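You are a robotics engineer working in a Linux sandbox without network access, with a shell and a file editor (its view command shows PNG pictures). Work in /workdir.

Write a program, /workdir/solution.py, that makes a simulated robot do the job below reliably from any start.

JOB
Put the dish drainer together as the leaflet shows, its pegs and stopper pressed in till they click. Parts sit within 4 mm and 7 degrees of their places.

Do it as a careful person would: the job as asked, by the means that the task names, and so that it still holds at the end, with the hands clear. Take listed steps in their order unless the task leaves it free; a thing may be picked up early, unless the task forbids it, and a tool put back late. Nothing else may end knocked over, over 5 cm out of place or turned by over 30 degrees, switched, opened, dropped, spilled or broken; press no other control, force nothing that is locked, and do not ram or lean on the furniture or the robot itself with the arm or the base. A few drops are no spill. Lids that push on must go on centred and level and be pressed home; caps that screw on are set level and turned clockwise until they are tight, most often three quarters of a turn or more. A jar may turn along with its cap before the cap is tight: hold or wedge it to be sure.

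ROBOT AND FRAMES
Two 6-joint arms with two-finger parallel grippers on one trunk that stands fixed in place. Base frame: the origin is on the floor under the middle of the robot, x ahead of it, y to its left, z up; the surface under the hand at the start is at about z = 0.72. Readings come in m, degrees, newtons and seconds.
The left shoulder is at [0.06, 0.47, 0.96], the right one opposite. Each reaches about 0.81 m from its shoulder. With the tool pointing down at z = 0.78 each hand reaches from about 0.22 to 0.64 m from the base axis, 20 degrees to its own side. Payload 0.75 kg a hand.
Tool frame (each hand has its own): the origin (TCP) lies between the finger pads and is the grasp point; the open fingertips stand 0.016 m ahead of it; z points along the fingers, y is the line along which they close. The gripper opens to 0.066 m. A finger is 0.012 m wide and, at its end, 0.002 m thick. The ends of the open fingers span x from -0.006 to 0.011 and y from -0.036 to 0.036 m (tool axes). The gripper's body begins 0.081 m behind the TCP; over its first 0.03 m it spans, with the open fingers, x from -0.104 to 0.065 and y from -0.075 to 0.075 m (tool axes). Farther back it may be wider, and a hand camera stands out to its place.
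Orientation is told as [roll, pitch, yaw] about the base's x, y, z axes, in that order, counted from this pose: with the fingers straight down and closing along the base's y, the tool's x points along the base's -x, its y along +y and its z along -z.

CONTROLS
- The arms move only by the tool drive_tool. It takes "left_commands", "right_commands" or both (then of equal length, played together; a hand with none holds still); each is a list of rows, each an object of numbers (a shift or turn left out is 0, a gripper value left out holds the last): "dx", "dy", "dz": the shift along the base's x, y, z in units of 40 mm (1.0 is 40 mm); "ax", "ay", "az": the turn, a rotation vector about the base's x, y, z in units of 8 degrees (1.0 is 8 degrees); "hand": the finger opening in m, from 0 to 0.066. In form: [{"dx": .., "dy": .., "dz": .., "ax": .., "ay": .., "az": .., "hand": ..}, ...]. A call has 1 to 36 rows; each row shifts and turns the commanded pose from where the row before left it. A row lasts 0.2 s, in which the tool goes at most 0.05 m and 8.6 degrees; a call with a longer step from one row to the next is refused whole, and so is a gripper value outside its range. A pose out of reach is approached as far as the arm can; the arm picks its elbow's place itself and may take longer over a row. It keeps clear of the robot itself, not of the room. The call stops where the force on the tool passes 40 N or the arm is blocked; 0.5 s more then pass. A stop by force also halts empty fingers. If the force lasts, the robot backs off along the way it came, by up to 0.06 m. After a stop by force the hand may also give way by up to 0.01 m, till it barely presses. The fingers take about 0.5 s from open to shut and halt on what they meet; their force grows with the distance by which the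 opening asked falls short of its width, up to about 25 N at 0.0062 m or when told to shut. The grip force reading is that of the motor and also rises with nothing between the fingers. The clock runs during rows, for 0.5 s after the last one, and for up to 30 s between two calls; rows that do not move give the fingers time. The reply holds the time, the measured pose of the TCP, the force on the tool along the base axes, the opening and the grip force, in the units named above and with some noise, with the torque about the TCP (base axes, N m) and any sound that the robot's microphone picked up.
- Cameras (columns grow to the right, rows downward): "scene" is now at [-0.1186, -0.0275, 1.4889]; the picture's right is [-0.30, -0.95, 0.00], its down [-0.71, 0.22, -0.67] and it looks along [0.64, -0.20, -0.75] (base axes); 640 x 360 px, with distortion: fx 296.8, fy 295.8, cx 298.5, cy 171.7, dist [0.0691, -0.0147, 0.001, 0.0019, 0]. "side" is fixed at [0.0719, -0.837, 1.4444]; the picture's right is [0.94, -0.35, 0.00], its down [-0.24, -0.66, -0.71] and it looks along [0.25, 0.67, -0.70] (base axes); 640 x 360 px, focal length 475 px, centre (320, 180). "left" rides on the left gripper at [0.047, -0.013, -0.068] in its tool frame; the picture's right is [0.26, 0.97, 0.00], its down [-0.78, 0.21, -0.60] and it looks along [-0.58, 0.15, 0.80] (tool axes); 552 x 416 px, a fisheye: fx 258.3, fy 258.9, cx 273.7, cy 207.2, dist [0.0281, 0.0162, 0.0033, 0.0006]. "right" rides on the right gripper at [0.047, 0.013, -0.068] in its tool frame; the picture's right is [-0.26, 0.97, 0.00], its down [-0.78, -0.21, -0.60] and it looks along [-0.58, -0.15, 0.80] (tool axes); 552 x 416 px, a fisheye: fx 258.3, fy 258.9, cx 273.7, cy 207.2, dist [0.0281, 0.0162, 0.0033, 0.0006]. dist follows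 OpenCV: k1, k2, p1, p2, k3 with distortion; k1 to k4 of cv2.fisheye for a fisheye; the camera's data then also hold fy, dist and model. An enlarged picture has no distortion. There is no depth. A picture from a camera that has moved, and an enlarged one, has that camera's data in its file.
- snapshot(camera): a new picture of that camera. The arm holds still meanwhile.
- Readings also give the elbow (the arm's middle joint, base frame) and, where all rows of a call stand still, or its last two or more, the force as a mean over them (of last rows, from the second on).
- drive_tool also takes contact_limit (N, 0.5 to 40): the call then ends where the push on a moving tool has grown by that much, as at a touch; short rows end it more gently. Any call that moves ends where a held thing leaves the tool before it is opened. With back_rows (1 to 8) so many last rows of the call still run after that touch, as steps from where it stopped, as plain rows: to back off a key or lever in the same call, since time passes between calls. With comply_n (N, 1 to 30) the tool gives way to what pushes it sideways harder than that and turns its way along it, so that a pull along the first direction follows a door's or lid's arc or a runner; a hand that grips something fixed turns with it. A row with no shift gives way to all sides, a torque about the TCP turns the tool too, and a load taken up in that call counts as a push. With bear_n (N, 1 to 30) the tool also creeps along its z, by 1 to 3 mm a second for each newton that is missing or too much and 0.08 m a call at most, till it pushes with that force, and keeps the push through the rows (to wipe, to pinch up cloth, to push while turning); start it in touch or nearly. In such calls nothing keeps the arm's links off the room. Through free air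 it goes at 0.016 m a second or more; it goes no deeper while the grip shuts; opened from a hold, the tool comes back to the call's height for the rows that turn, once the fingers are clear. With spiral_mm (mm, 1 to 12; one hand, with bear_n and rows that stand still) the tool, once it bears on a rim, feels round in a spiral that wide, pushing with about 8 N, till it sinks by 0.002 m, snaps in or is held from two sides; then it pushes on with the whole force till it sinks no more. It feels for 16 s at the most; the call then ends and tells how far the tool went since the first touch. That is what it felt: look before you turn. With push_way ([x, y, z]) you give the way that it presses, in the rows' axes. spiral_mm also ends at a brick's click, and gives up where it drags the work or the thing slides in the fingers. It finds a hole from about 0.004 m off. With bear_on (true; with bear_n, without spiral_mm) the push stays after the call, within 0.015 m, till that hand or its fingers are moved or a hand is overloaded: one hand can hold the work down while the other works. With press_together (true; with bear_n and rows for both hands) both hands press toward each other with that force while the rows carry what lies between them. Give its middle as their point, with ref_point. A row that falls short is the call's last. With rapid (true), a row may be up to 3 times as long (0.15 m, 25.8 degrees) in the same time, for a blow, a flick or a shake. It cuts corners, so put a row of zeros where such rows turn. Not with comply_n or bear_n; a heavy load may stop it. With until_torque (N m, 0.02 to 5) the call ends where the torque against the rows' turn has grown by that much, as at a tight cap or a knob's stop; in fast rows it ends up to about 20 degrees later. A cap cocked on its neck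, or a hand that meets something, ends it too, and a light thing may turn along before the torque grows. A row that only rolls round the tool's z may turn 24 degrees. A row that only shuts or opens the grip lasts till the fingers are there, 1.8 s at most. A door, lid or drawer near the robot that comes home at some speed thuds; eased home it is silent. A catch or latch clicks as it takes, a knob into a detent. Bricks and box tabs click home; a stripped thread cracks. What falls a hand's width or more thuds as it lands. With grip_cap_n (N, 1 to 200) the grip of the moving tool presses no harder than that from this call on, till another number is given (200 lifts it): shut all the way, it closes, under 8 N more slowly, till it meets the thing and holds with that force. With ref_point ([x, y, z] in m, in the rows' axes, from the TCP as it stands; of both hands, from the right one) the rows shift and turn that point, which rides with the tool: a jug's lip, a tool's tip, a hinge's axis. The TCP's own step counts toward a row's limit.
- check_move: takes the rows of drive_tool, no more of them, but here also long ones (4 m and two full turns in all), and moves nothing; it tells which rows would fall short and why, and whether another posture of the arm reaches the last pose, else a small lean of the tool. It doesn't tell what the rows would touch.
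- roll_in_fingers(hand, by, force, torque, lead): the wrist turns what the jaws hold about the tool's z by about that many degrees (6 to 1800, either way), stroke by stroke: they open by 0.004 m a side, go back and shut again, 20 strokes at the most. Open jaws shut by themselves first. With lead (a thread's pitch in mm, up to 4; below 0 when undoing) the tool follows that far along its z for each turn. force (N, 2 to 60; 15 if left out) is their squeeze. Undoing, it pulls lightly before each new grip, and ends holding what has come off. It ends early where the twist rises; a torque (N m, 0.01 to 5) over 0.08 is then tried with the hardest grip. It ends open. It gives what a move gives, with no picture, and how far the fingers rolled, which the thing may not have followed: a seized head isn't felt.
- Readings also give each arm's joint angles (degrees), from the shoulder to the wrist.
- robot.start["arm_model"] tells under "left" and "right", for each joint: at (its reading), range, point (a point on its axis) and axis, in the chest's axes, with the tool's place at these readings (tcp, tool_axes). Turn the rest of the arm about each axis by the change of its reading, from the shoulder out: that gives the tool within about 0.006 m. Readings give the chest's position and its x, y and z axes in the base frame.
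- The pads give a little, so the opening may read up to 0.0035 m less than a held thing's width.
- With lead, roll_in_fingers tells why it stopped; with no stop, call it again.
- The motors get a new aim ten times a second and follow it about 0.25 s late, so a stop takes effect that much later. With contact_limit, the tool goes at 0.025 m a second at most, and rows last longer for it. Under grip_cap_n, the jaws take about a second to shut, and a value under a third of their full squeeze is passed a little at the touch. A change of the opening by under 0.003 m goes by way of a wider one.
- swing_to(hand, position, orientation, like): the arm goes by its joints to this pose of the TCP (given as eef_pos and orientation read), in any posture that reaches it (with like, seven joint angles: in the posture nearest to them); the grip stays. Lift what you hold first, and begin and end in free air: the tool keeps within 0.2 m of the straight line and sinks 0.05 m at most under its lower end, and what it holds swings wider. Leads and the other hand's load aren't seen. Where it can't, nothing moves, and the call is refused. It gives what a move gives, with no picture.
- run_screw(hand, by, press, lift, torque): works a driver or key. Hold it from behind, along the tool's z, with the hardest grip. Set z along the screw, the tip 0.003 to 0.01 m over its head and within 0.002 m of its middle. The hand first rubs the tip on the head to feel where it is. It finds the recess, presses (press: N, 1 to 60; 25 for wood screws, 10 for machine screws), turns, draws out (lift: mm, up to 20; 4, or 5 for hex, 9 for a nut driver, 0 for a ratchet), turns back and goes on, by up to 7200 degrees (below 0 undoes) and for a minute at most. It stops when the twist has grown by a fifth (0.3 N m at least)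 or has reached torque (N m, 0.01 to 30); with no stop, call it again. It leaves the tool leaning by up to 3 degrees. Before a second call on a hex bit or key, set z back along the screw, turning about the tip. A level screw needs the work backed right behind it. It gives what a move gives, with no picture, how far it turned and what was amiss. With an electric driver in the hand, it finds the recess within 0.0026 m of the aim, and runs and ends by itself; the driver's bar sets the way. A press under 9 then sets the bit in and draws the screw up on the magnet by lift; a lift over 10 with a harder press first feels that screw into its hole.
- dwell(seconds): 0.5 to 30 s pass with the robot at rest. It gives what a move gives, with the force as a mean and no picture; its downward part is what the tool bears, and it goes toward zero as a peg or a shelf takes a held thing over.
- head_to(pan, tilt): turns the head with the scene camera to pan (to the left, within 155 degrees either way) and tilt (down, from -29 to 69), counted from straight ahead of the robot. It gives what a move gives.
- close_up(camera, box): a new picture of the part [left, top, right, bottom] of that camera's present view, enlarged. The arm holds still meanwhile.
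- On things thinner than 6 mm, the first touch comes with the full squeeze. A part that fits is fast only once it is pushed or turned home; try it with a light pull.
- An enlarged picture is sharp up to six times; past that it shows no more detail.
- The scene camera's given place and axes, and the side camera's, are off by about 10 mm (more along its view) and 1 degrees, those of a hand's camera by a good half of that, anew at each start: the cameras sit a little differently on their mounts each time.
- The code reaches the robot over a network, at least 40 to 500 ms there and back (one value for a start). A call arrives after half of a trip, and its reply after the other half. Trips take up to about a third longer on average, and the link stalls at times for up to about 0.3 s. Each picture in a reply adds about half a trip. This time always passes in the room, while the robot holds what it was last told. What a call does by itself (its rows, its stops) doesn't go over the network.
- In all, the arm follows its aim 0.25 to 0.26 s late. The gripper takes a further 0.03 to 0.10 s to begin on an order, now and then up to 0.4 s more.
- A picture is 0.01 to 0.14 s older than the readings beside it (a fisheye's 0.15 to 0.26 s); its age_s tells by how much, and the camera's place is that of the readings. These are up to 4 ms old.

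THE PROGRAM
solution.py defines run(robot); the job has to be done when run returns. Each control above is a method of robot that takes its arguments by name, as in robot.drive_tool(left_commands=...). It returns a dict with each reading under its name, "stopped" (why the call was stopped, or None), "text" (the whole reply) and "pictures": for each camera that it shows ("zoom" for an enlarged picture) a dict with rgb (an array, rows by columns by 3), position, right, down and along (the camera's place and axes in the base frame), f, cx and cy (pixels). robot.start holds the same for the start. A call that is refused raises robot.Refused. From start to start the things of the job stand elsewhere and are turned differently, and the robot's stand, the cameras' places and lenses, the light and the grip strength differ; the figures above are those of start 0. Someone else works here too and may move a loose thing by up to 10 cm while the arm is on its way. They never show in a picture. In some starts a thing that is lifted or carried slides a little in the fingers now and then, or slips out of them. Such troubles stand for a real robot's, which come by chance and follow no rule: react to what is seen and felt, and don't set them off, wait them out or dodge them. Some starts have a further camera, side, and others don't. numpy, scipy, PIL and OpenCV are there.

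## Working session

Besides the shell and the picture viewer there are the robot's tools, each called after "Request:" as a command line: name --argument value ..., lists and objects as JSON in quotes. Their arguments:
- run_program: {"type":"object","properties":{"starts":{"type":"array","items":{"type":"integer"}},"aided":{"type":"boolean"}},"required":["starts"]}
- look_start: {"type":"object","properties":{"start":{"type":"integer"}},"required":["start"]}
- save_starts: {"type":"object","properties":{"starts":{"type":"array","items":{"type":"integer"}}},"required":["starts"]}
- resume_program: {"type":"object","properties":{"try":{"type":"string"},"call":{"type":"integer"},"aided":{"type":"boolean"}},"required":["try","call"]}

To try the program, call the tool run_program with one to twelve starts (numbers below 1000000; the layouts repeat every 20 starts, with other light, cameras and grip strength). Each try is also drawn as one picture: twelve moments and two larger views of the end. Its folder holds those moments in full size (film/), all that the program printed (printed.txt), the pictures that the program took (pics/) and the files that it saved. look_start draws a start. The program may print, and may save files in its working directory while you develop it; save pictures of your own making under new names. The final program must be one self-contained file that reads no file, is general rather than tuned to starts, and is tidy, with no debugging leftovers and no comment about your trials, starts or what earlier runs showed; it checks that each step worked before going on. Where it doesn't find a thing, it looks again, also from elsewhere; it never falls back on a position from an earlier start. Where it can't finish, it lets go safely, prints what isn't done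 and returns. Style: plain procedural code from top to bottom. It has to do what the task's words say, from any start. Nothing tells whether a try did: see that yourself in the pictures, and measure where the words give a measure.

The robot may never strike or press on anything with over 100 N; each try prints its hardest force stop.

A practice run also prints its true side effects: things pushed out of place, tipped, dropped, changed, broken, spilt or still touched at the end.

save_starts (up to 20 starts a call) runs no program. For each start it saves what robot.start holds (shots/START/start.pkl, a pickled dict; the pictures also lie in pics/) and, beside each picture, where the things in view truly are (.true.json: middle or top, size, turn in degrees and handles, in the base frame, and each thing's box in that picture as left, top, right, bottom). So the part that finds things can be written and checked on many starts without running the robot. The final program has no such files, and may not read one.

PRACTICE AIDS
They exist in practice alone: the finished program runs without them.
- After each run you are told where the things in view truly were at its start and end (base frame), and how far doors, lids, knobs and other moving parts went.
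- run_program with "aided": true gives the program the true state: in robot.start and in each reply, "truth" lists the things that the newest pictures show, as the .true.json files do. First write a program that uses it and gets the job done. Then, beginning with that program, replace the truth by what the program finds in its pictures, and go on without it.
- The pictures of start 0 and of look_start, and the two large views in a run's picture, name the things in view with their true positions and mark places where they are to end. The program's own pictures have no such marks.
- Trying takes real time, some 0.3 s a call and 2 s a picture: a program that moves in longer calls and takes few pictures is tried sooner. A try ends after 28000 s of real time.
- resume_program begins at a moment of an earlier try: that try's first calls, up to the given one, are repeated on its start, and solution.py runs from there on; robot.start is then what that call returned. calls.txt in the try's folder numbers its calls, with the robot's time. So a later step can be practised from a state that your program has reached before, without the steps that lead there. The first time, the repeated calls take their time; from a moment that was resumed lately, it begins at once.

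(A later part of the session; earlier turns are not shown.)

```bash
cd /workdir && cat src/k_run.py src/z_dev.py src/c_models.py
```

```text
# ---------------------------------------------------------------- the job

def calibrate(hand):
    """Learns where this hand's camera and fingers truly are, from views of the fingers and the tray."""
    s = SIDE[hand]
    for x, y, yaw, tilt, opening in ((-.12, .17, 0, 0, 66), (-.1, .12, 40, 20, 40), (-.05, .12, -50, 25, 18)):
        R = about(2, -50 * s * DEG) @ about(1, -tilt * DEG) @ about(2, yaw * s * DEG) @ DOWN
        travel(hand, pose([x, y * s, .17], R), opening * MM)
        pic = take_picture(hand)
        absorb([pic], [hand + ' finger 1', hand + ' finger -1'])
        seen = absorb([pic], ['tray'])['tray'] == 'seen'
    park(hand)
    ARMS[hand]['calibrated'] = seen


def survey():
    """Looks over the table from the head, with the arms out of the way, for whatever is missing."""
    first = not STATE['framed']
    for hand in HANDS:
        if first:
            swing(hand, solve_joints(hand, pose([.33, .6 * SIDE[hand], 1.05], DOWN)))
        else:
            park(hand)
    if first:
        STATE['robot'].head_to(pan=-3 + RNG.uniform(-2, 2), tilt=52)
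    pic = survey_picture()
    if not PARTS['tray']['known']:
        find_tray(pic)
    find_parts(pic, table_spots(), not first)
    STATE['surveyed'] = not missing(*KIT)


def get_ready():
    if not PARTS['tray']['known']:
        survey()
    for hand in HANDS:
        if not ARMS[hand]['calibrated']:
            calibrate(hand)
        if not ARMS[hand]['calibrated']:
            raise Trouble(f"the {hand} hand's camera does not make out the tray")


def look_closer(spot):
    """Searches round a spot with a hand's camera."""
    for hand in sorted(HANDS, key=lambda h: np.linalg.norm(apply(VALUES['robot'], shoulder(h)) - spot)):
        if watch(hand, box(spot + EZ * .02, (.04, .04, .03)), tool_pose(OTHER[hand])):
            return find_parts(take_picture(hand, box(spot + EZ * .04, (.16, .16, .1))), [spot], True)


def take_stock(kind):
    """Makes sure of where the loose parts are. The hands go looking for any that the head does not see."""
    for name in loose_parts('stopper', 'rail', 'cup'):
        if not see(name, ['scene']):
            forget(name)
    if not STATE['surveyed'] or not loose_parts(kind):
        survey()
        last_seen = [place(name)[:3, 3] for name in missing(*KIT) if name in VALUES] or [np.zeros(3)]
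        for spot in sorted(table_spots(), key=lambda spot: np.linalg.norm(spot - last_seen, axis=1).min())[:30]:
            if missing(*KIT):
                look_closer(spot)
        STATE['surveyed'] = True


def advance(seat):
    """Takes the next step towards filling a seat."""
    hand = next((hand for hand in HANDS if ARMS[hand]['holds']), None)
    if hand and seat[0] in ROUND and STATE['snapped']:
        return leave_in_seat(hand, ARMS[hand]['holds'], seat, [hand, 'scene'])
    if not PARTS['tray']['known']:
        return survey()
    if hand is None:
        take_stock(seat[0])
        return pick_up(*choose_pickup(seat))
    if ARMS[hand]['unsure']:
        return set_aside(hand)
    name, grip = ARMS[hand]['holds'], held_grip(hand)
    goal = seat_station(hand, [grip], name, seat)
    cost, k = best_pose(goal, 0)
    relay = choose_relay(hand, [(0, grip)], name, seat) if cost > RELAY_COST + 3 else dict(cost=np.inf)
    if relay['cost'] < cost:
        return hand_over(hand, relay) if relay['in_air'] else put_down(hand, relay['pose'])
    if cost == np.inf:
        raise Trouble(f'the {hand} hand cannot bring the {name} to its seat')
    insert(hand, name, seat, goal['poses'][k])


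def fill(seat):
    for _ in range(8):
        if not part_in(seat):
            advance(seat)
    if not part_in(seat):
        raise Trouble(f'no {seat[0]} gets to its seat')


def recover():
    """After a trouble: notes what the hands still hold, and takes them out of tight places."""
    for hand in HANDS:
        arm = ARMS[hand]
        if not arm['aim_known']:
            swing(hand, arm['q'])
        if arm['holds'] and not is_holding(hand):
            believe(arm['holds'], place(arm['holds']), pose_spread(0, 0))
            forget(arm['holds'])
            arm['holds'] = None
    for hand in sorted(HANDS, key=lambda h: bool(ARMS[h]['holds'])) if STATE['framed'] else []:
        arm, name = ARMS[hand], ARMS[hand]['holds']
        tight = gap_between(moving_bodies(hand, arm['q'], arm['opening']), obstacles(hand, name)) < 10 * MM
        if not name and arm['grip'] and (tight or not STATE['surveyed']):
            set_fingers(hand, max(arm['opening'], arm['grip']['opening']))
            glide(hand, backed(tool_pose(hand), BACK * .7), 5 * MM)
        elif name and tight and not (kind_of(name) in ROUND and STATE['snapped']):
            glide(hand, raised(tool_pose(hand), lift_height(name)), 3 * MM)
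    for hand in HANDS:
        if not ARMS[hand]['holds'] and STATE['framed']:
            park(hand)
    for hand in HANDS:
        if ARMS[hand]['holds'] and ARMS[hand]['unsure']:
            ARMS[hand]['unsure'] = not see(ARMS[hand]['holds'], [hand, 'scene'])


def check_assembly():
    """With the hands clear, looks once more at the parts that no click holds; frees the seat of any that sits badly."""
    for hand in HANDS:
        park(hand)
    for seat in SEATS[::-1]:
        name = part_in(seat)
        if name and seat[0] in ('hoop', 'cup', 'divider'):
            doubt_part(name, .5, 1)
            if not see(name, ['scene'], landmarks(seat)):
                forget(name)
            elif not sits_well(name, seat):
                believe(name, place(name), part_spread(seat[0], place(name), 2, 3))
                PARTS[name]['seat'] = None


def clear_hand(hand):
    if ARMS[hand]['holds']:
        set_aside(hand)
    park(hand)


def attempt(step, *arguments):
    """Does a step, and tells whether it went without trouble."""
    try:
        step(*arguments)
        return True
    except (Trouble, STATE['robot'].Refused) as trouble:
        print('Trouble:', trouble)
        return False


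def persist(times, step, *arguments):
    """Tries a step up to so many times, tidying up after each trouble; tells whether it worked."""
    for _ in range(times):
        if attempt(step, *arguments):
            return True
        if not attempt(recover):
            attempt(recover)
    return False


def assemble():
    """Fills the seats in the leaflet's order, and tells whether all the parts sit well in the end."""
    for _ in range(3):
        if not all(persist(8, fill, seat) for seat in SEATS) or not persist(3, check_assembly):
            return False
        if all(part_in(seat) for seat in SEATS):
            return True
    return False


def run(robot):
    STATE.update(robot=robot, framed=False, surveyed=False, snapped=False)
    PARTS.update({name: dict(kind=name.split()[0], known=False, seat=None)
                  for name in ['tray'] + [f'{kind} {i + 1}' for kind, count in KIT.items() for i in range(count)]})
    start_beliefs(robot.start)
    if persist(4, get_ready) and assemble():
        print('The dish drainer is put together.')
        return
    for hand in HANDS if STATE['framed'] else []:
        persist(2, clear_hand, hand)
    print('Not done:', ', '.join(f'{kind} {i + 1}' for kind, i in SEATS if not part_in((kind, i))) or 'the last check')


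# ---- development hooks
import pickle, time, os, sys, zlib
np.set_printoptions(precision=2, suppress=True, linewidth=220)
DEV = dict(n=0, pics=0, calls=0, log=[], t0=time.process_time(), clock=0)
class Spy:
    def __init__(s, r): s.r = r; s.start = r.start; s.Refused = r.Refused
    def __getattr__(s, n):
        def f(**kw):
            r = getattr(s.r, n)(**kw); DEV['calls'] += 1
            if 'clock' in r: DEV['clock'] = r['clock']
            if 'truth' in r: DEV['truth'] = list({(t['name'], tuple(np.round(t['centre'], 2))): t for t in (DEV.get('truth', []) if n == 'close_up' else []) + r['truth']}.values())
            if r.get('heard') or r.get('stopped'): say(n, 'HEARD', r.get('heard'), 'STOPPED', r.get('stopped'))
            for p in r.get('pictures', {}).values(): DEV['pics'] += 1; p['no'] = DEV['pics']
            DEV['log'].append((n, kw, {k: v for k, v in r.items() if k != 'pictures'}))
            return r
        return f
def say(*a): print(f"[{DEV['calls']} {DEV['clock']:.0f}s]", *a, flush=True)
def devstate():
    return dict(V=dict(VALUES), S=dict(SLOTS), P=PARTS, F=[([k for k in HOLDERS if HOLDERS[k] is s][0], T) for s, T in FIXTURES], A=ARMS,
                ST={k: v for k, v in STATE.items() if k not in ('robot', 'survey', 'first survey')})
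def devload(d):
    for a, b in ((VALUES, d['V']), (SLOTS, d['S']), (PARTS, d['P']), (ARMS, d['A'])): a.clear(); a.update(b)
    STATE.update(d['ST']); FIXTURES[:] = [(HOLDERS[k], T) for k, T in d['F']]
def meta(p): return {k: v for k, v in p.items() if k not in ('rgb', 'smooth') and not isinstance(k, tuple)}
def keep_look(n, pics, names):
    if DEV.get('save', True):
        os.makedirs('looks', exist_ok=True)
        jp = [cv2.imencode('.jpg', np.ascontiguousarray(p['rgb'][:, :, ::-1]), [1, 96, cv2.IMWRITE_JPEG_SAMPLING_FACTOR, cv2.IMWRITE_JPEG_SAMPLING_FACTOR_444])[1] for p in pics]
        open(f"looks/{n}.pkl", 'wb').write(zlib.compress(pickle.dumps(dict(devstate(), pics=[meta(p) for p in pics], jp=jp, names=names, truth=DEV.get('truth'))), 1))
_survey_picture = survey_picture
def survey_picture():
    p = _survey_picture(); DEV['s'] = DEV.get('s', 0) + 1; keep_look(f"s{DEV['s']}", [p], []); say('survey', DEV['s']); return p
_absorb, _match, _follow = absorb, match, follow
def match(pics, names):
    r = _match(pics, names); DEV['res'].append((names, r)); return r
def absorb(pics, names, *a, **k):
    DEV['n'] += 1; DEV['res'] = []; t0 = time.process_time()
    if pics[0]['rgb'].shape[1] < 900: keep_look(DEV['n'], pics, names)
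    before = {h: tool_pose(h) for h in HANDS}
    out = _absorb(pics, names, *a, **k)
    n, r = DEV['res'][0]
    s = ' '.join(f"{pics[t['view']]['camera'][0]}:{n[t['thing']].replace(' ','')}={t['good'].sum()}/{len(t['good'])}" for t in r['terms'])
    d = ' '.join(f"{h[0]}{np.linalg.norm(x[:3]) / MM:.1f}mm/{np.linalg.norm(x[3:]) / DEG:.2f}" for h in HANDS for x in [difference(tool_pose(h), before[h])] if any(p['camera'] == h for p in pics))
    say(f"L{DEV['n']}", s, f"odd {r['odd']:.1f}", d, ' '.join(f'{k}:{v.upper()}' for k, v in out.items() if v != 'seen'), f'{time.process_time() - t0:.1f}s')
    DEV['log'].append(('look', DEV['n'], {h: (ARMS[h]['q'], joint_errors(h, ARMS[h]['q'], VALUES), tool_pose(h)) for h in HANDS}))
    DEV['res'] = []
    return out
def follow(hand, path, *a, **k):
    q0 = ARMS[hand]['q']; l = ARMS[hand]['learnt'].copy(); out = _follow(hand, path, *a, **k)
    DEV['log'].append(('follow', hand, (q0, np.array(path), ARMS[hand]['q'], l)))
    return out
def wrap(fn, before=None, after=None):
    f = globals()[fn]
    def g(*a, **k):
        if before: say(*before(*a, **k))
        out = f(*a, **k)
        if after and after(out, *a, **k): say(*after(out, *a, **k))
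        return out
    globals()[fn] = g
def fitline():
    h = next((h for h in HANDS if ARMS[h]['holds']), None); seat = DEV.get('seat')
    if not h or not seat: return ''
    n = ARMS[h]['holds']; m = misfit(n, seat) / MM
    return f"{m.round(1).ravel()} tilt {(place(n)[:2, 2] / DEG).round(1)}" if abs(m[:, :2]).max() < 30 else ''
def last_force(h): return next(r for n, _, r in DEV['log'][::-1] if n == 'drive_tool')[h + '_contact_force']
def _adv(seat): DEV['seat'] = seat; return '=====', seat
wrap('advance', _adv)
wrap('choose_pickup', None, lambda o, seat: ('PICK', o[0], o[1], 'cost %.1f' % STATE['cost'], o[2]['point'] / MM, 'z', (place(o[1]) @ o[3] @ o[2]['T'])[:3, 2], 'at', place(o[1])[:3, 3] / MM, 'axis', place(o[1])[:3, 2]))
wrap('set_fingers', None, lambda o, h, w: ('fingers', h, round(w / MM), '->', round(ARMS[h]['opening'] / MM, 1)))
wrap('peck', None, lambda o, h, goal, *a, **k: ('peck' if len(a) < 5 else 'PECK', fitline() or (inv(goal) @ tool_pose(h))[:3, 3] / MM))
wrap('push', None, lambda o, h, goal, f: ('push', f, fitline(), last_force(h)))
wrap('see_held', None, lambda o, *a, **k: ('held', fitline()))
wrap('hand_over', lambda h, r: ('HANDOVER', h, round(r['cost'], 1), r['grip']['point'] / MM))
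wrap('put_down', lambda h, T: ('PUTDOWN', h, T[:3, 3] / MM, T[:3, 2]))
wrap('insert', lambda h, n, seat, G: ('INSERT', h, n, 'z', (G @ inv(VALUES[n]))[:3, 2], 'q', (joints_for(h, G @ inv(VALUES[n])) / DEG).round(0)))
wrap('survey', None, lambda o: ('surveyed; missing', [n for n, p in PARTS.items() if not p['known']]))
wrap('look_closer', lambda s: ('LOOKCLOSER', s))
wrap('set_aside', lambda h: ('SETASIDE', h))
wrap('draw_tray_nearer', lambda h, n: ('DRAW', h))
wrap('leave_in_seat', None, lambda o, h, n, seat, c: ('SEATED', n, (misfit(n, seat) / MM).round(1).ravel(), 'tilt', (place(n)[:2, 2] / DEG).round(1), 'tray', (VALUES['tray'][:2, 3] / MM).round(1), round(rotvec(VALUES['tray'][:3, :3])[2] / DEG, 1)))
wrap('find_path', None, lambda o, *a: ('path', len(o)) if len(o) > 4 else ())
wrap('recover', lambda: ('RECOVER',))
wrap('check_assembly', lambda: ('CHECK',))
def assemble():
    bad = 0
    for seat in SEATS:
        if not all(bearers(seat)): continue
        if not persist(4, fill, seat):
            print('GAVE UP', seat); bad += 1
            for hand in HANDS: persist(2, clear_hand, hand)
            if bad > 1 or any(ARMS[h]['holds'] for h in HANDS): return False
    return persist(2, check_assembly) and all(part_in(seat) for seat in SEATS)
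_say = say; LINES = []
def say(*a):
    LINES.append(f"[{DEV['calls']} {DEV['clock']:.0f}s] " + ' '.join(str(x) for x in a)); DEV['out'].write(LINES[-1] + '\n'); DEV['out'].flush()
DEV['out'] = sys.stdout
_print = print
def print(*a, **k):
    if DEV['out'] is not sys.stdout: say('PRINT', *a)
    _print(*([f"[{DEV['calls']} {DEV['clock']:.0f}s]"] if DEV['out'] is not sys.stdout else []), *a, **k)
_run = run
def run(robot):
    DEV['out'] = open('out.txt', 'w')
    try: _run(Spy(robot))
    except Exception:
        import traceback; print(traceback.format_exc()[-900:])
    finally:
        open('log.pkl', 'wb').write(zlib.compress(pickle.dumps([(n, a, {k: v for k, v in b.items() if k != 'text'} if isinstance(b, dict) else b) for n, a, b in DEV['log']]))); print('cpu', round(time.process_time() - DEV['t0']))


# ---------------------------------------------------------------- the kit and the hands
# The world frame lies where the tray first stands: x away from the robot, y to its left, z = 0 on the work board.
# A part's origin is the middle of its lower end. Sizes are in mm where they are scaled by MM.

FLOOR, TABLE = 5 * MM, -10 * MM
CHANNELS = np.array([[-78, 40], [22, 40]]) * MM
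RECESS, DRAIN = np.array([35.9, -116]) * MM, np.array([-70.1, -116]) * MM
SOCKETS = np.array([[77.9, -40], [77.9, 40], [77.9, 120]]) * MM
HOLES = (np.arange(6) - 2.5) * 34 * MM


def walls(centre, length, width, thick, top):
    """The four walls round a pocket, and the edges of their top."""
    solids = [box((centre[0] + s * (length + thick) / 2, centre[1], top / 2), (thick, width + 2 * thick, top))
              for s in (1, -1)]
    solids += [box((centre[0], centre[1] + s * (width + thick) / 2, top / 2), (length + 2 * thick, thick, top))
               for s in (1, -1)]
    return solids, [marks(rounded(length, width, 0, top, centre), STEP, False),
                    marks(rounded(length + 2 * thick, width + 2 * thick, 0, top, centre), STEP, True)]


def collar(centre, outer, inner, top):
    return ([lathe([(outer, 0), (outer, top)], centre, 16)],
            [marks(circle(outer, top, centre), STEP, True), marks(circle(inner, top, centre, 24), LIGHT, False)])


def tray_shape():
    pieces = [walls(c, *np.array([25.15, 221.15, 3.5, 13.5]) * MM) for c in CHANNELS]
    pieces += [walls(RECESS, *np.array([101.2, 57.2, 3.65, 18.9]) * MM)]
    pieces += [collar(DRAIN, *np.array([15.1, 10.35, 13]) * MM)]
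    pieces += [collar(c, *np.array([10.5, 6.2, 25]) * MM) for c in SOCKETS]
    rim = walls((0, 0), *np.array([212, 312, 4, 12]) * MM)[0]
    return shape(rim + [s for solids, _ in pieces for s in solids], [e for _, edges in pieces for e in edges])


def stopper_shape(*kinds):
    solids = [lathe(p) * MM for p in ([(8.7, 0), (10.1, 1.5), (10.1, 7)], [(15.25, 7), (15.25, 9.2)],
                                      [(7.1, 9.2), (7.6, 27), (5.4, 28.7)])]
    return shape(solids, [outline(s, kind, MM) for s in solids for kind in kinds])


def rail_shape(kind=LIGHT):
    solid = box((0, 0, 12), (24, 220, 24)) * MM
    holes = [marks(circle(2.95 * MM, 24 * MM, (0, y), 16), kind, False) for y in HOLES]
    return shape([solid], holes + [outline(solid, WOOD)] * (kind != SPOT))


def hoop_shape(kind=PLAIN):
    a = np.linspace(0, np.pi / 2, 6)
    half = np.vstack([[50, 0, 0], np.c_[26 + 24 * np.cos(a), 0 * a, 71 + 24 * np.sin(a)]]) * MM
    return shape(*tube(np.vstack([half, half[::-1] * [-1, 1, 1]]), 2.5 * MM, kind))


def peg_shape():
    shaft = lathe([(5.8, 0), (5.8, 104.6)]) * MM
    cap = lathe([(6.95, 104.6), (6.95, 119), (5.6, 122.5), (3.2, 123.6)]) * MM
    return shape([shaft, cap], [outline(shaft, WOOD), outline(cap, TEAL)], blur=.15 * MM)


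def cup_shape():
    rings = (95.8, 51.8, 5.3, 0), (99.2, 55.2, 7, 1.7), (100, 56, 7, 94.5), (99, 55, 6.5, 95)
    hull = np.vstack([rounded(*ring) for ring in rings]) * MM
    mouth = marks(rounded(94, 50, 4, 95) * MM, LIGHT, False)
    sides = walls((0, 0), *np.array([94, 50, 3, 95]) * MM)[0]
    return dict(shape([hull], [outline(hull, TEAL), mouth], blur=.2 * MM), cloud=shape(sides)['cloud'])


def divider_shape(kind=PLAIN):
    side = np.vstack([rounded(49, 224, 12, 0)[:12, :2], [[-24.5, 0], [24.5, 0]]])
    solid = np.vstack([np.c_[np.full(len(side), s), side] for s in (1.35, -1.35)]) * MM
    return shape([solid], [outline(solid, kind)])


def finger_shape(side):
    """In the tool frame of a shut hand."""
    tip = [[-3.4, 0, 16], [6.9, 0, 16], [-3.4, 2, 16], [6.4, 2, 16]]
    middle = [[-23.5, 5.57, -40], [17, 5.57, -40], [-16, 26, -40], [18, 26, -40]]
    back = [[x, y, -81] for x in (-30, 24) for y in (5.57, 34)]
    solids = [np.array(s) * [1, side, 1] * MM for s in (tip + middle, middle + back)]
    edges = outline(solids[0], LIGHT, MM)
    edges[:, 12:15] *= -1
    return shape(solids, [edges[edges[:, 2] > -35 * MM]], 8 * MM, slack=1.2 * MM)


def palm_shape(side):
    solids = [box((0, 0, -96), (74, 150, 30)), box((49, 13 * side, -88), (44, 46, 44)),
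              box((-62, 0, -138), (86, 50, 64)), box((0, 0, -165), (76, 84, 110))]
    return shape([s * MM for s in solids], step=20 * MM, slack=4 * MM)


SHAPES = dict(tray=tray_shape(), stopper=stopper_shape(TEAL), rail=rail_shape(), hoop=hoop_shape(), peg=peg_shape(),
              cup=cup_shape(), divider=divider_shape())
SOUGHT = dict({kind: [body] for kind, body in SHAPES.items()}, hoop=[hoop_shape(GREY), SHAPES['hoop']],
              divider=[divider_shape(GREY), SHAPES['divider']], rail=[rail_shape(SPOT), SHAPES['rail']])
DETAILED = dict(stopper=stopper_shape(TEAL, CREASE))
HOLDERS = dict(hoop=shape([box((x, 0, 10), (22, 62, 20)) * MM for x in (50, -50)]),
               peg=shape([lathe([(13.5, 0), (13.5, 20)], n=12) * MM]),
               divider=shape([box((0, 0, 10), (22, 62, 20)) * MM]))
BOARD = shape([box((-40, 0, -5), (330, 780, 10)) * MM], step=.1)
LEAFLET = shape([np.array([[x, y, z] for x, z in ((130, -10), (260, -10), (200, 290), (260, 290))
                           for y in (-190, 190)]) * MM], step=.1)
SURROUNDINGS = shape([box((80, 0, -60), (720, 1500, 100)) * MM, BOARD['points'], LEAFLET['points']], step=.5)
TRAY_FLOOR = shape([box((0, 0, 0), (.22, .32, 2 * FLOOR))], step=.5)
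FINGERS = {side: finger_shape(side) for side in (1, -1)}
PALMS = dict(left=palm_shape(-1), right=palm_shape(1))
PLATFORM = shape([box((145, 0, 825), (56, 1200, 24)) * MM], step=12 * MM, slack=4 * MM)
FOREARM = shape([box((0, 0, 150), (66, 70, 340)) * MM], step=30 * MM, slack=8 * MM)
```

```bash
cd /workdir && cat src/f_belief.py src/g_find.py
```

```text
# ---------------------------------------------------------------- what the program believes
# The poses of the robot, its cameras and the parts, and the errors of the arms' readings, are
# the unknowns of one Kalman filter that every picture corrects.

VALUES, SLOTS, PARTS, FIXTURES = {}, {}, {}, []
DRIFT = np.array([.25, .25, .3, .5, .5, .5]) * DEG


def pose_spread(shift, turn, lever=(0, 0, 0)):
    """The root of a pose's covariance, where it turns about a point at lever from its origin."""
    root = spread(np.broadcast_to(shift, 3) * MM, np.broadcast_to(turn, 3) * DEG)
    root[:3] += np.cross(lever, root[3:].T).T
    return root


def doubt(name, root):
    STATE['cov'][SLOTS[name], SLOTS[name]] += root @ root.T


def believe(name, value, root):
    """Sets an unknown afresh."""
    if name not in SLOTS:
        cov = STATE.get('cov', np.zeros((0, 0)))
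        SLOTS[name] = slice(len(cov), len(cov) + len(root))
        STATE['cov'] = np.pad(cov, (0, len(root)))
    VALUES[name] = value
    STATE['cov'][SLOTS[name]] = STATE['cov'][:, SLOTS[name]] = 0
    doubt(name, root)


def corrected(x):
    values = dict(VALUES)
    for name, slot in SLOTS.items():
        if x[slot].any():
            values[name] = nudged(values[name], x[slot]) if values[name].ndim == 2 else values[name] + x[slot]
    return values


def start_beliefs(start):
    take_readings(start)
    believe('robot', np.eye(4), pose_spread(0, 0))
    believe('tray', np.eye(4), pose_spread(0, 0))
    believe('scene camera', np.eye(4), pose_spread(12, 1.2))
    for hand in HANDS:
        mount = inv(chain(hand, ARMS[hand]['q'])[0]) @ camera_pose(start['pictures'][hand])
        ARMS[hand].update(mount=mount, learnt=np.zeros((2, 6)), looked=ARMS[hand]['q'], holds=None, grip=None,
                          unsure=False, failed=[], calibrated=False, aim_known=False)
        believe(hand + ' camera', mount, pose_spread(4.5, .6))
        believe(hand + ' tool', np.eye(4), pose_spread(3, 1.2))
        believe(hand + ' joints', np.zeros(12), spread(np.array([1.2, 1, 1.2, 3, 2.5, 2.5, 0, .08, .15, 1.5, 1.5, 0]) * DEG))
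        believe(hand + ' drift', np.zeros(6), spread(DRIFT))


def joint_errors(hand, q, values):
    joints = values[hand + ' joints']
    return joints[:6] + joints[6:] * loads(hand, q) + values[hand + ' drift']


def arm_poses(hand, q=None, values=VALUES):
    """Where the tool and the forearm truly are when the joints read q."""
    q = ARMS[hand]['q'] if q is None else q
    tool, forearm = chain(hand, q + joint_errors(hand, q, values))[:2]
    return values['robot'] @ tool @ values[hand + ' tool'], values['robot'] @ forearm


def tool_pose(hand, q=None):
    return arm_poses(hand, q)[0]


def joints_for(hand, T):
    """The readings at which the tool truly is at T; of many poses at once, less exactly."""
    true = solve_joints(hand, inv(VALUES['robot']) @ T @ inv(VALUES[hand + ' tool']))
    if true.ndim > 1:
        return true - joint_errors(hand, ARMS[hand]['q'], VALUES)
    return true - joint_errors(hand, true - joint_errors(hand, true, VALUES), VALUES)


def holder_of(name):
    return next((hand for hand in HANDS if ARMS[hand]['holds'] == name), None)


def place(name, values=VALUES):
    """A part's pose in the world. Its unknown is its pose in the hand that holds it, or on the tray once seated."""
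    hand = holder_of(name)
    if hand:
        return arm_poses(hand, values=values)[0] @ values[name]
    return values['tray'] @ values[name] if PARTS[name]['seat'] else values[name]


def ground_gap(points, far=.03):
    """How far the nearest of these points is from the table, the board, the leaflet and the tray's floor."""
    return min(clearance(SURROUNDINGS, points, far).min(), clearance(TRAY_FLOOR, apply(inv(VALUES['tray']), points), far).min())


def hand_bodies(hand, tool, opening):
    bodies = {f'{hand} finger {side}': (FINGERS[side], tool @ pose(EY * side * opening / 2)) for side in (1, -1)}
    return {**bodies, hand + ' palm': (PALMS[hand], tool)}


def world(values=VALUES):
    """The pose of each camera, and the shape and pose of each body."""
    cameras = dict(scene=values['robot'] @ STATE['head'] @ values['scene camera'])
    bodies = dict(board=(BOARD, np.eye(4)), platform=(PLATFORM, values['robot']))
    bodies.update({f'holder {i}': fixture for i, fixture in enumerate(FIXTURES)})
    bodies.update({name: (SHAPES[part['kind']], place(name, values)) for name, part in PARTS.items() if part['known']})
    for hand in HANDS:
        tool, forearm = arm_poses(hand, values=values)
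        cameras[hand] = tool @ values[hand + ' camera']
        bodies.update(hand_bodies(hand, tool, ARMS[hand]['opening']))
        bodies[hand + ' forearm'] = FOREARM, forearm
    return cameras, bodies


def let_time_pass():
    """The readings' errors change as the joints move, and no picture is quite exact."""
    for hand in HANDS:
        arm, slot = ARMS[hand], SLOTS[hand + ' drift']
        moved = abs(arm['q'] - arm['looked'])
        kept = np.exp(-(moved + .25 * moved.max()) / (20 * DEG))
        VALUES[hand + ' drift'] = VALUES[hand + ' drift'] * kept
        STATE['cov'][slot] *= kept[:, None]
        STATE['cov'][:, slot] *= kept
        doubt(hand + ' drift', spread(np.hypot(DRIFT * np.sqrt(1 - kept ** 2), .01 * DEG)))
        doubt(hand + ' camera', pose_spread(.03, .02))
        arm['looked'] = arm['q']
    doubt('scene camera', pose_spread(.03, .003))


def take_picture(camera, points=None):
    """A picture of a camera, enlarged round the given points of the world."""
    full = STATE['robot'].start['pictures'][camera]
    size = np.array(full['rgb'].shape[1::-1])
    low, high = np.zeros(2), size
    if points is not None:
        uv = np.clip(project(full, apply(inv(world()[0][camera]), points)), 0, size)
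        half = np.clip(np.ptp(uv, axis=0) / 2 + 5, size / 12, size / 2)
        middle = np.clip((uv.min(0) + uv.max(0)) / 2, half, size - half)
        low, high = middle - half, middle + half
    if camera != 'scene' and ((high - low) / size).max() > .7:
        pic = STATE['robot'].snapshot(camera=camera)['pictures'][camera]
    else:
        frame = [int(v) for v in (*low, *high)]
        pic = STATE['robot'].close_up(camera=camera, box=frame)['pictures']['zoom']
    if camera != 'scene':
        ARMS[camera]['q'] = solve_joints(camera, camera_pose(pic) @ inv(ARMS[camera]['mount']))
    return dict(pic, camera=camera)


def setting(pics, names):
    """The scene as a function of the unknowns, and the root of that share of their covariance which shows in it."""
    def scene(x):
        cameras, bodies = world(corrected(x))
        return ([cameras[pic['camera']] for pic in pics],
                [bodies[name] for name in names] + [body for name, body in bodies.items() if name not in names])

    def poses(x):
        cameras, bodies = scene(x)
        return [inv(camera) @ T for camera in cameras for _, T in bodies[:len(names)]]

    cov = STATE['cov']
    now = poses(np.zeros(len(cov)))
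    H = np.zeros((6 * len(now), len(cov)))
    hands = {pic['camera'] for pic in pics} | {holder_of(name) for name in names}
    for name, slot in SLOTS.items():
        if name in ('robot', 'tray', *names) or name.split()[0] in hands:
            for i in range(slot.start, slot.stop):
                moved = poses(1e-5 * (np.arange(len(cov)) == i))
                H[:, i] = np.concatenate([difference(a, b) for a, b in zip(moved, now)]) / 1e-5
    H *= np.tile([1, 1, 1, .1, .1, .1], len(now))[:, None]
    variances, axes = np.linalg.eigh(H @ cov @ H.T)
    keep = variances > (.02 * MM) ** 2
    return scene, cov @ H.T @ axes[:, keep] / np.sqrt(variances[keep])


def allowance(names):
    """The tray is white on white, and fewer of its edges show as the parts cast shadows on it."""
    return np.array([.2 if name == 'tray' and any(part['seat'] for part in PARTS.values()) else 0 for name in names])


def match(pics, names):
    """Fits the named bodies to the pictures: close by, by a search, and one after the other, till it goes well."""
    scene, root = setting(pics, names)
    wanted = list(range(len(names)))

    def one_by_one():
        x, narrowed = np.zeros(len(root)), root
        for k in wanted:
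            for i, pic in enumerate(pics):
                def single(dx):
                    cameras, bodies = scene(x + dx)
                    return cameras[i:i + 1], bodies
                step = fit([pic], single, narrowed, [k])
                if step['share'][0] > .5 and step['good'][0] > 25:
                    x, narrowed = x + step['x'], step['root']
        return x

    def goes_well(result):
        return all(t['good'].mean() > .62 - allowance(names)[t['thing']] * 1.6 or len(t['good']) < 40
                   for t in result['terms']) and result['odd'] < 4 and (result['share'] + allowance(names)).min() > .55

    best = fit(pics, scene, root, wanted, False)
    if not goes_well(best) or best['share'].max() < .8:
        best = max(best, fit(pics, scene, root, wanted), key=lambda r: r['good'].sum())
    if not goes_well(best) and len(pics) * len(names) > 1:
        best = max(best, fit(pics, scene, root, wanted, False, one_by_one()), key=lambda r: r['good'].sum())
    return dict(best, before=root)


def accept(result):
    VALUES.update(corrected(result['x']))
    cov = STATE['cov'] - result['before'] @ result['before'].T + result['root'] @ result['root'].T
    STATE['cov'] = (cov + cov.T) / 2


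def absorb(pics, names):
    """Corrects the beliefs by the pictures, unless a body in plain view isn't where it should be.

    Gives for each name whether the body was 'seen', 'hidden' or 'amiss'."""
    let_time_pass()
    verdict = dict.fromkeys(names, 'hidden')
    while names:
        result = match(pics, names)
        merit = (result['share'] + allowance(names)) * np.minimum(1, result['good'] / 20)
        worst = merit.argmin()
        if merit[worst] >= .5:
            accept(result)
            return {**verdict, **dict.fromkeys(names, 'seen')}
        if result['seen'][worst] > (120 if names[worst] == 'tray' else 45):
            return {**verdict, names[worst]: 'amiss'}
        names = [name for name in names if name != names[worst]]
    return verdict


# ---------------------------------------------------------------- finding the parts

KIT = dict(peg=3, divider=1, cup=1, hoop=6, rail=2, stopper=1)
ROUND = 'stopper', 'peg'
TEAL_PARTS = 'stopper', 'peg', 'cup'
REFUTED = {kind: [] for kind in KIT}
COARSENESS = dict(cup=8, rail=8, divider=4, peg=4, hoop=4, stopper=2)

# The tilts (about its x and y, in degrees) at which each kind of part can rest; the first is upright.
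RESTS = dict(cup=[(0, 0), (90, 0), (0, 90), (180, 0)], rail=[(0, 0), (0, 90)], divider=[(0, 0), (0, 90)],
             peg=[(0, 0), (90, 0)], hoop=[(0, 0), (90, 0)], stopper=[(0, 0), (47, 0), (113, 0)])


def kind_of(name):
    return PARTS[name]['kind']


def corners(name, margin=0.0):
    """The corners of a box round a part."""
    body = SHAPES[kind_of(name)]
    return apply(place(name), box(body['middle'], np.ptp(body['points'], axis=0) + 2 * margin))


def part_spread(kind, T, shift, turn, point=None):
    """Doubt about a part's pose T, which turns about a point of the part.

    A round part's spin doesn't matter, and the tray stays flat on the board."""
    shifts = np.broadcast_to(shift, 3) * [1, 1, kind != 'tray']
    turns = np.broadcast_to(turn, 3) * ([0, 0, .3] if kind == 'tray' else [1, 1, kind not in ROUND])
    return np.kron(np.eye(2), T[:3, :3]) @ pose_spread(shifts, turns, SHAPES[kind]['middle'] if point is None else point)


def doubt_part(name, shift, turn):
    """A part may have moved; if it is held, it turns about the finger pads."""
    pads = apply(inv(VALUES[name]), EZ * 8 * MM) if holder_of(name) else None
    doubt(name, part_spread(kind_of(name), VALUES[name], shift, turn, pads))


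def resting_poses(kind, tilt, step):
    """A part at rest over the origin, turned by steps that move its ends about so far."""
    body, R = SHAPES[kind], rot(np.multiply([*tilt, 0], DEG))
    points, middle = body['points'] @ R.T, R @ body['middle']
    span = 2 * np.pi if any(tilt) else 0 if kind in ROUND else np.pi
    n = int(span * np.linalg.norm((points - middle)[:, :2], axis=1).max() / step) + 1
    return [turned(EZ * span * k / n) @ pose(-np.r_[middle[:2], points[:, 2].min()], R) for k in range(n)]


def with_holder(kind, T, body=None):
    """A part's body, and the holder without which it could not stand up."""
    return [(body or SHAPES[kind], T)] + ([(HOLDERS[kind], T)] if kind in HOLDERS and T[2, 2] > .95 else [])


def shows_teal(pic, camera, spot):
    uv = project(pic, apply(inv(camera), box(spot + [0, 0, .06], (.14, .14, .12))))
    (left, top), (right, bottom) = (np.clip(v, 0, 1e4).astype(int) for v in (uv.min(0), uv.max(0)))
    return (hues(smoothed(pic)[top:bottom:2, left:right:2])[1] > .12).sum() > 10


def likely_poses(pic, kind, body, poses, spots, shrink):
    """The best shifts of these poses in a square round each spot, by their match of edges, best first."""
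    camera, found = world()[0][pic['camera']], []
    n = 160 // shrink + 1
    steps = np.stack(np.meshgrid(*[np.linspace(-.07, .07, n)] * 2), -1).reshape(-1, 2)
    motions = view_motions(lambda x: ([camera], [(None, pose([*x, 0]))]), 2, [0])
    for spot in spots:
        if kind in TEAL_PARTS and not shows_teal(pic, camera, spot):
            continue
        for T in poses:
            terms = edge_terms([pic], [camera], with_holder(kind, shifted(T, spot), body), motions, 50)
            if terms and len(terms[0]['uv']) >= 25:
                score = (map_scores(terms[0], steps, shrink) / len(terms[0]['uv'])).reshape(n, n)
                score -= .7 * cv2.blur(score, (n // 3, n // 3))
                peaks = np.flatnonzero(score == cv2.dilate(score, np.ones((5, 5))))
                found += [(score.flat[k], T, spot + [*steps[k], 0]) for k in peaks[np.argsort(-score.flat[peaks])[:4]]]
    return (shifted(T, d) for _, T, d in sorted(found, key=lambda row: -row[0]))


def lowered(kind, T, eye):
    """The pose moved along the line of sight till the part rests on the table, the board or the tray."""
    ray = apply(T, SHAPES[kind]['middle']) - eye
    for height in np.arange(TABLE, FLOOR + MM, MM):
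        U = shifted(T, ray * height / ray[2])
        if ground_gap(apply(U, SHAPES[kind]['cloud'])) > -.7 * MM:
            break
    return U


def over_tray(points):
    return (abs(apply(inv(VALUES['tray']), points)[:, :2]) < [.11, .16]).all(1).any()


def inner_points(kind):
    return thinned(SHAPES[kind]['cloud'], 150) * .8 + SHAPES[kind]['middle'] * .2


def overlaps(kind, T, bodies):
    cloud = apply(T, inner_points(kind))
    return any((clearance(body, apply(inv(U), cloud)) < 0).mean() > .15 for body, U in bodies if body is not BOARD)


def count_near(kind, T, poses):
    """How many of these poses look nearly the same as T."""
    body = SHAPES[kind]
    points = box(body['middle'], (0, 0, .06) if kind in ROUND else .06)
    both = apply(T, points), apply(T @ turned(EZ * np.pi), points)
    return sum(min(np.linalg.norm(p - apply(U, points), axis=1).max() for p in both) < 12 * MM for U in poses)


def hues_at(pic, uv):
    return hues(cv2.remap(smoothed(pic), uv[None].astype(np.float32), None, cv2.INTER_LINEAR)[0])


def colour_share(pic, camera, kind, T, others):
    """The share of a part's visible surface that has the colour of its kind."""
    points = apply(T, surface([box((0, 0, 113 * MM), 9 * MM)], 3 * MM) if kind == 'peg' else inner_points(kind))
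    points = points[in_picture(pic, project(pic, apply(inv(camera), points)))]
    for other, U in others:
        points = points[~blocked(other, apply(inv(U), camera[:3, 3]), apply(inv(U), points), .98, 0)]
    if len(points) < 15:
        return 0
    total, teal, yellow = hues_at(pic, project(pic, apply(inv(camera), points)))
    yellow, even = yellow - STATE['white'], abs(total / np.median(total) - 1) < .15
    return np.mean(dict(hoop=1, divider=even & (teal < .08) & (yellow < .22), rail=yellow > .07).get(kind, teal > .08))


def contrast_share(camera, kind, T, term):
    """How well what shows in and round an outline tells this kind of part from others."""
    marked = is_mark(term['rows'])
    inside, outside = (hues_at(term['pic'], term['uv'] + d * term['normal']) for d in (2, -3))
    if kind == 'hoop':
        level = abs(term['rows'][:, 3:6] @ T[2, :3]) < .6
        apart = inside[0] < .9 * outside[0] if over_tray(T[None, :3, 3]) else inside[2] < outside[2] - .025
        facing = abs(unit(T[:3, 3] - camera[:3, 3]) @ T[:3, 1])
        return apart[level].sum() / max(level.sum(), 1) * min(1, facing / .3)
    if kind == 'divider' and T[2, 2] > .95:
        feet = [apply(inv(camera) @ T, np.linspace([x, -20, 8], [x, 20, 8], 9) * MM) for x in (-10, 10)]
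        darkest = np.min([hues_at(term['pic'], project(term['pic'], foot))[0] for foot in feet], 0)
        return term['good'].mean() * (1 + (darkest < .7 * np.median(inside[0])).mean()) / 2
    if kind == 'rail':
        return term['good'][marked].mean() if marked.sum() > 12 else .5
    fitting = (outside[1][term['kind'] == TEAL] < .08 if kind in ('cup', 'stopper') else term['good'][term['kind'] != TEAL])
    return fitting.sum() / max(len(fitting), 1)


def tried_pose(pic, kind, T):
    """How well a part fits the picture near this pose, and its fitted pose; no merit at all where it can't be."""
    cameras, bodies = world()
    camera, own, others = cameras[pic['camera']], with_holder(kind, T), [*bodies.values(), (LEAFLET, np.eye(4))]
    below = apply(T, SHAPES[kind]['middle']) * [1, 1, 0] + [0, 0, 2 * TABLE]
    if (len(own) > 1 and (over_tray(apply(T, own[1][0]['points'])) or T[2, 3] < TABLE / 2)
            or clearance(SURROUNDINGS, below[None])[0] > 0 or colour_share(pic, camera, kind, T, own[1:] + others) < .45
            or overlaps(kind, T, others) or len(visible_samples(pic, camera, own + others, 0, 100)) < 35):
        return 0, T
    root = part_spread(kind, T, 4, (1, 1, 4) if len(own) > 1 else 7)
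    root[2] *= .1 if len(own) > 1 else .5
    result = fit([pic], lambda x: ([camera], with_holder(kind, nudged(T, x), DETAILED.get(kind)) + others), root, [0])
    if not result['terms']:
        return 0, T
    T = nudged(T, result['x'])
    if overlaps(kind, T, others) or count_near(kind, T, [U for body, U in others if body is SHAPES[kind]]):
        return 0, T
    colours = colour_share(pic, camera, kind, T, with_holder(kind, T)[1:] + others)
    edges = result['share'][0] * min(1, result['good'][0] / 40)
    return np.sqrt(edges * colours * contrast_share(camera, kind, T, result['terms'][0])) + .01, T


def missing(*kinds):
    return [name for name, part in PARTS.items() if part['kind'] in kinds and not part['known']]


def loose_parts(*kinds):
    return [name for name, part in PARTS.items()
            if part['kind'] in kinds and part['known'] and not part['seat'] and not holder_of(name)]


def forget(name):
    PARTS[name].update(known=False, seat=None)
    STATE['surveyed'] = False


def refute(name):
    """Forgets a part that has turned out not to be as it was believed."""
    REFUTED[kind_of(name)].append(place(name))
    forget(name)


def note_part(name, T, pic):
    """From one side only, a loose part's distance is less sure than its direction."""
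    kind = kind_of(name)
    upright = len(with_holder(kind, T)) > 1
    ray = np.r_[unit(T[:3, 3] - world()[0][pic['camera']][:3, 3]), 0, 0, 0] * (3 if upright else 7) * MM
    shift = 2 if pic['camera'] == 'scene' else 5
    believe(name, T, np.c_[part_spread(kind, T, shift, 1.2 if upright else 3.5), ray])
    PARTS[name].update(known=True, seat=None)
    if upright and not count_near(kind, T, [U for body, U in FIXTURES if body is HOLDERS[kind]]):
        FIXTURES.append((HOLDERS[kind], pose(T[:3, 3] * [1, 1, 0], turn_between(T[:3, 2], EZ) @ T[:3, :3])))


def note_if_likely(pic, kind, T, least):
    """Notes a part near this pose if it ranks high enough; a pose that a closer look has refuted ranks lower."""
    merit, T = tried_pose(pic, kind, T)
    rank = merit - .12 * count_near(kind, T, REFUTED[kind])
    if merit > .63 and rank > least:
        note_part(missing(kind)[0], T, pic)
    return rank, T


def search_for(pic, kind, tilts, spots):
    """Looks round these spots for missing parts of one kind. Notes clear matches, and gives the others."""
    shrink, eye, doubtful, tried = COARSENESS[kind], world()[0][pic['camera']][:3, 3], [], []
    for body, tilt in product(SOUGHT[kind], tilts):
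        enough = len(doubtful) + 12 + 2 * len(missing(kind))
        poses = resting_poses(kind, tilt, 1.5 * shrink * MM) if missing(kind) else []
        for T in islice(likely_poses(pic, kind, body, poses, spots, shrink), 400):
            if not missing(kind) or len(doubtful) >= enough:
                break
            T = lowered(kind, T, eye)
            if not any(np.linalg.norm(difference(T, U) * [1, 1, 1, .05, .05, .05]) < 8 * MM for U in tried):
                rank, U = note_if_likely(pic, kind, T, .95 if kind == 'stopper' else .86)
                if rank > 0:
                    tried += [T, U]
                    doubtful.append((rank, kind, U))
    return doubtful


def find_parts(pic, spots, fallen):
    """Tall parts first, as they may hide low ones. Doubtful matches are tried again once the clear ones are known."""
    for kinds in ('peg', 'divider', 'cup', 'hoop'), ('rail',), ('stopper',):
        doubtful = [row for kind in kinds
                    for row in search_for(pic, kind, RESTS[kind][:None if fallen or kind == 'stopper' else 1], spots)]
        for least in (.8, .72, .5):
            for rank, kind, T in sorted(doubtful, key=lambda row: -row[0]):
                if missing(kind) and rank > .4:
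                    note_if_likely(pic, kind, T, least)


def table_spots():
    """The middles of squares that cover what the arms can reach of the table."""
    spots = apply(VALUES['robot'], [[x, y, 0] for x in np.arange(.2, .8, .14) for y in np.arange(-.56, .6, .14)])
    return spots * [1, 1, 0]


def survey_picture():
    """A sharp picture of the whole table, put together from enlarged ones of the head camera."""
    view = STATE['robot'].start['pictures']['scene']
    places = [(int(view['cx']) - 262 + 125 * i, int(view['cy']) - 118 + 78 * j) for j in range(3) for i in range(4)]
    tiles = [STATE['robot'].close_up(camera='scene', box=[left, top, left + 149, top + 84]) for left, top in places]
    return dict(mosaic([tile['pictures']['zoom'] for tile in tiles]), camera='scene')


def find_tray(pic):
    """Looks for the tray. The first time, this lays the world's frame where it stands."""
    if not STATE['framed']:
        STATE['head'] = camera_pose(pic)
        VALUES['robot'] = pose([0, 0, -.72 + TABLE])
    spots = table_spots()
    spots = spots[(abs(apply(inv(VALUES['robot']), spots)[:, :2] - [.5, 0]) < .2).all(1)]
    poses = likely_poses(pic, 'tray', None, [turned(EZ * a * DEG) for a in range(-28, 29, 4)], spots, 8)
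    camera = world()[0]['scene']
    root = part_spread('tray', np.eye(4), 8, 7) if STATE['framed'] else pose_spread(8, 2)
    results = [(fit([pic], lambda x: ([camera], [(SHAPES['tray'], nudged(T, x))]), root, [0]), T)
               for T in islice(poses, 6)]
    result, T = max(results, key=lambda row: row[0]['share'][0])
    T = nudged(T, result['x'])
    T = pose(T[:3, 3], turn_between(T[:3, 2], EZ) @ T[:3, :3])
    if STATE['framed']:
        believe('tray', T, part_spread('tray', T, 3, 4))
    else:
        believe('robot', inv(T) @ VALUES['robot'], pose_spread((10, 10, 2), (.15, .15, 1.5)))
        floor = project(pic, apply(inv(world()[0]['scene']), box((-.028, 0, FLOOR), (.04, .2, 0))))
        STATE['white'] = np.median(hues_at(pic, floor)[2])
    PARTS['tray']['known'] = True
    if absorb([pic], ['tray'])['tray'] != 'seen':
        PARTS['tray']['known'] = False
        raise Trouble('the tray is not to be seen')
    STATE['framed'] = True
```

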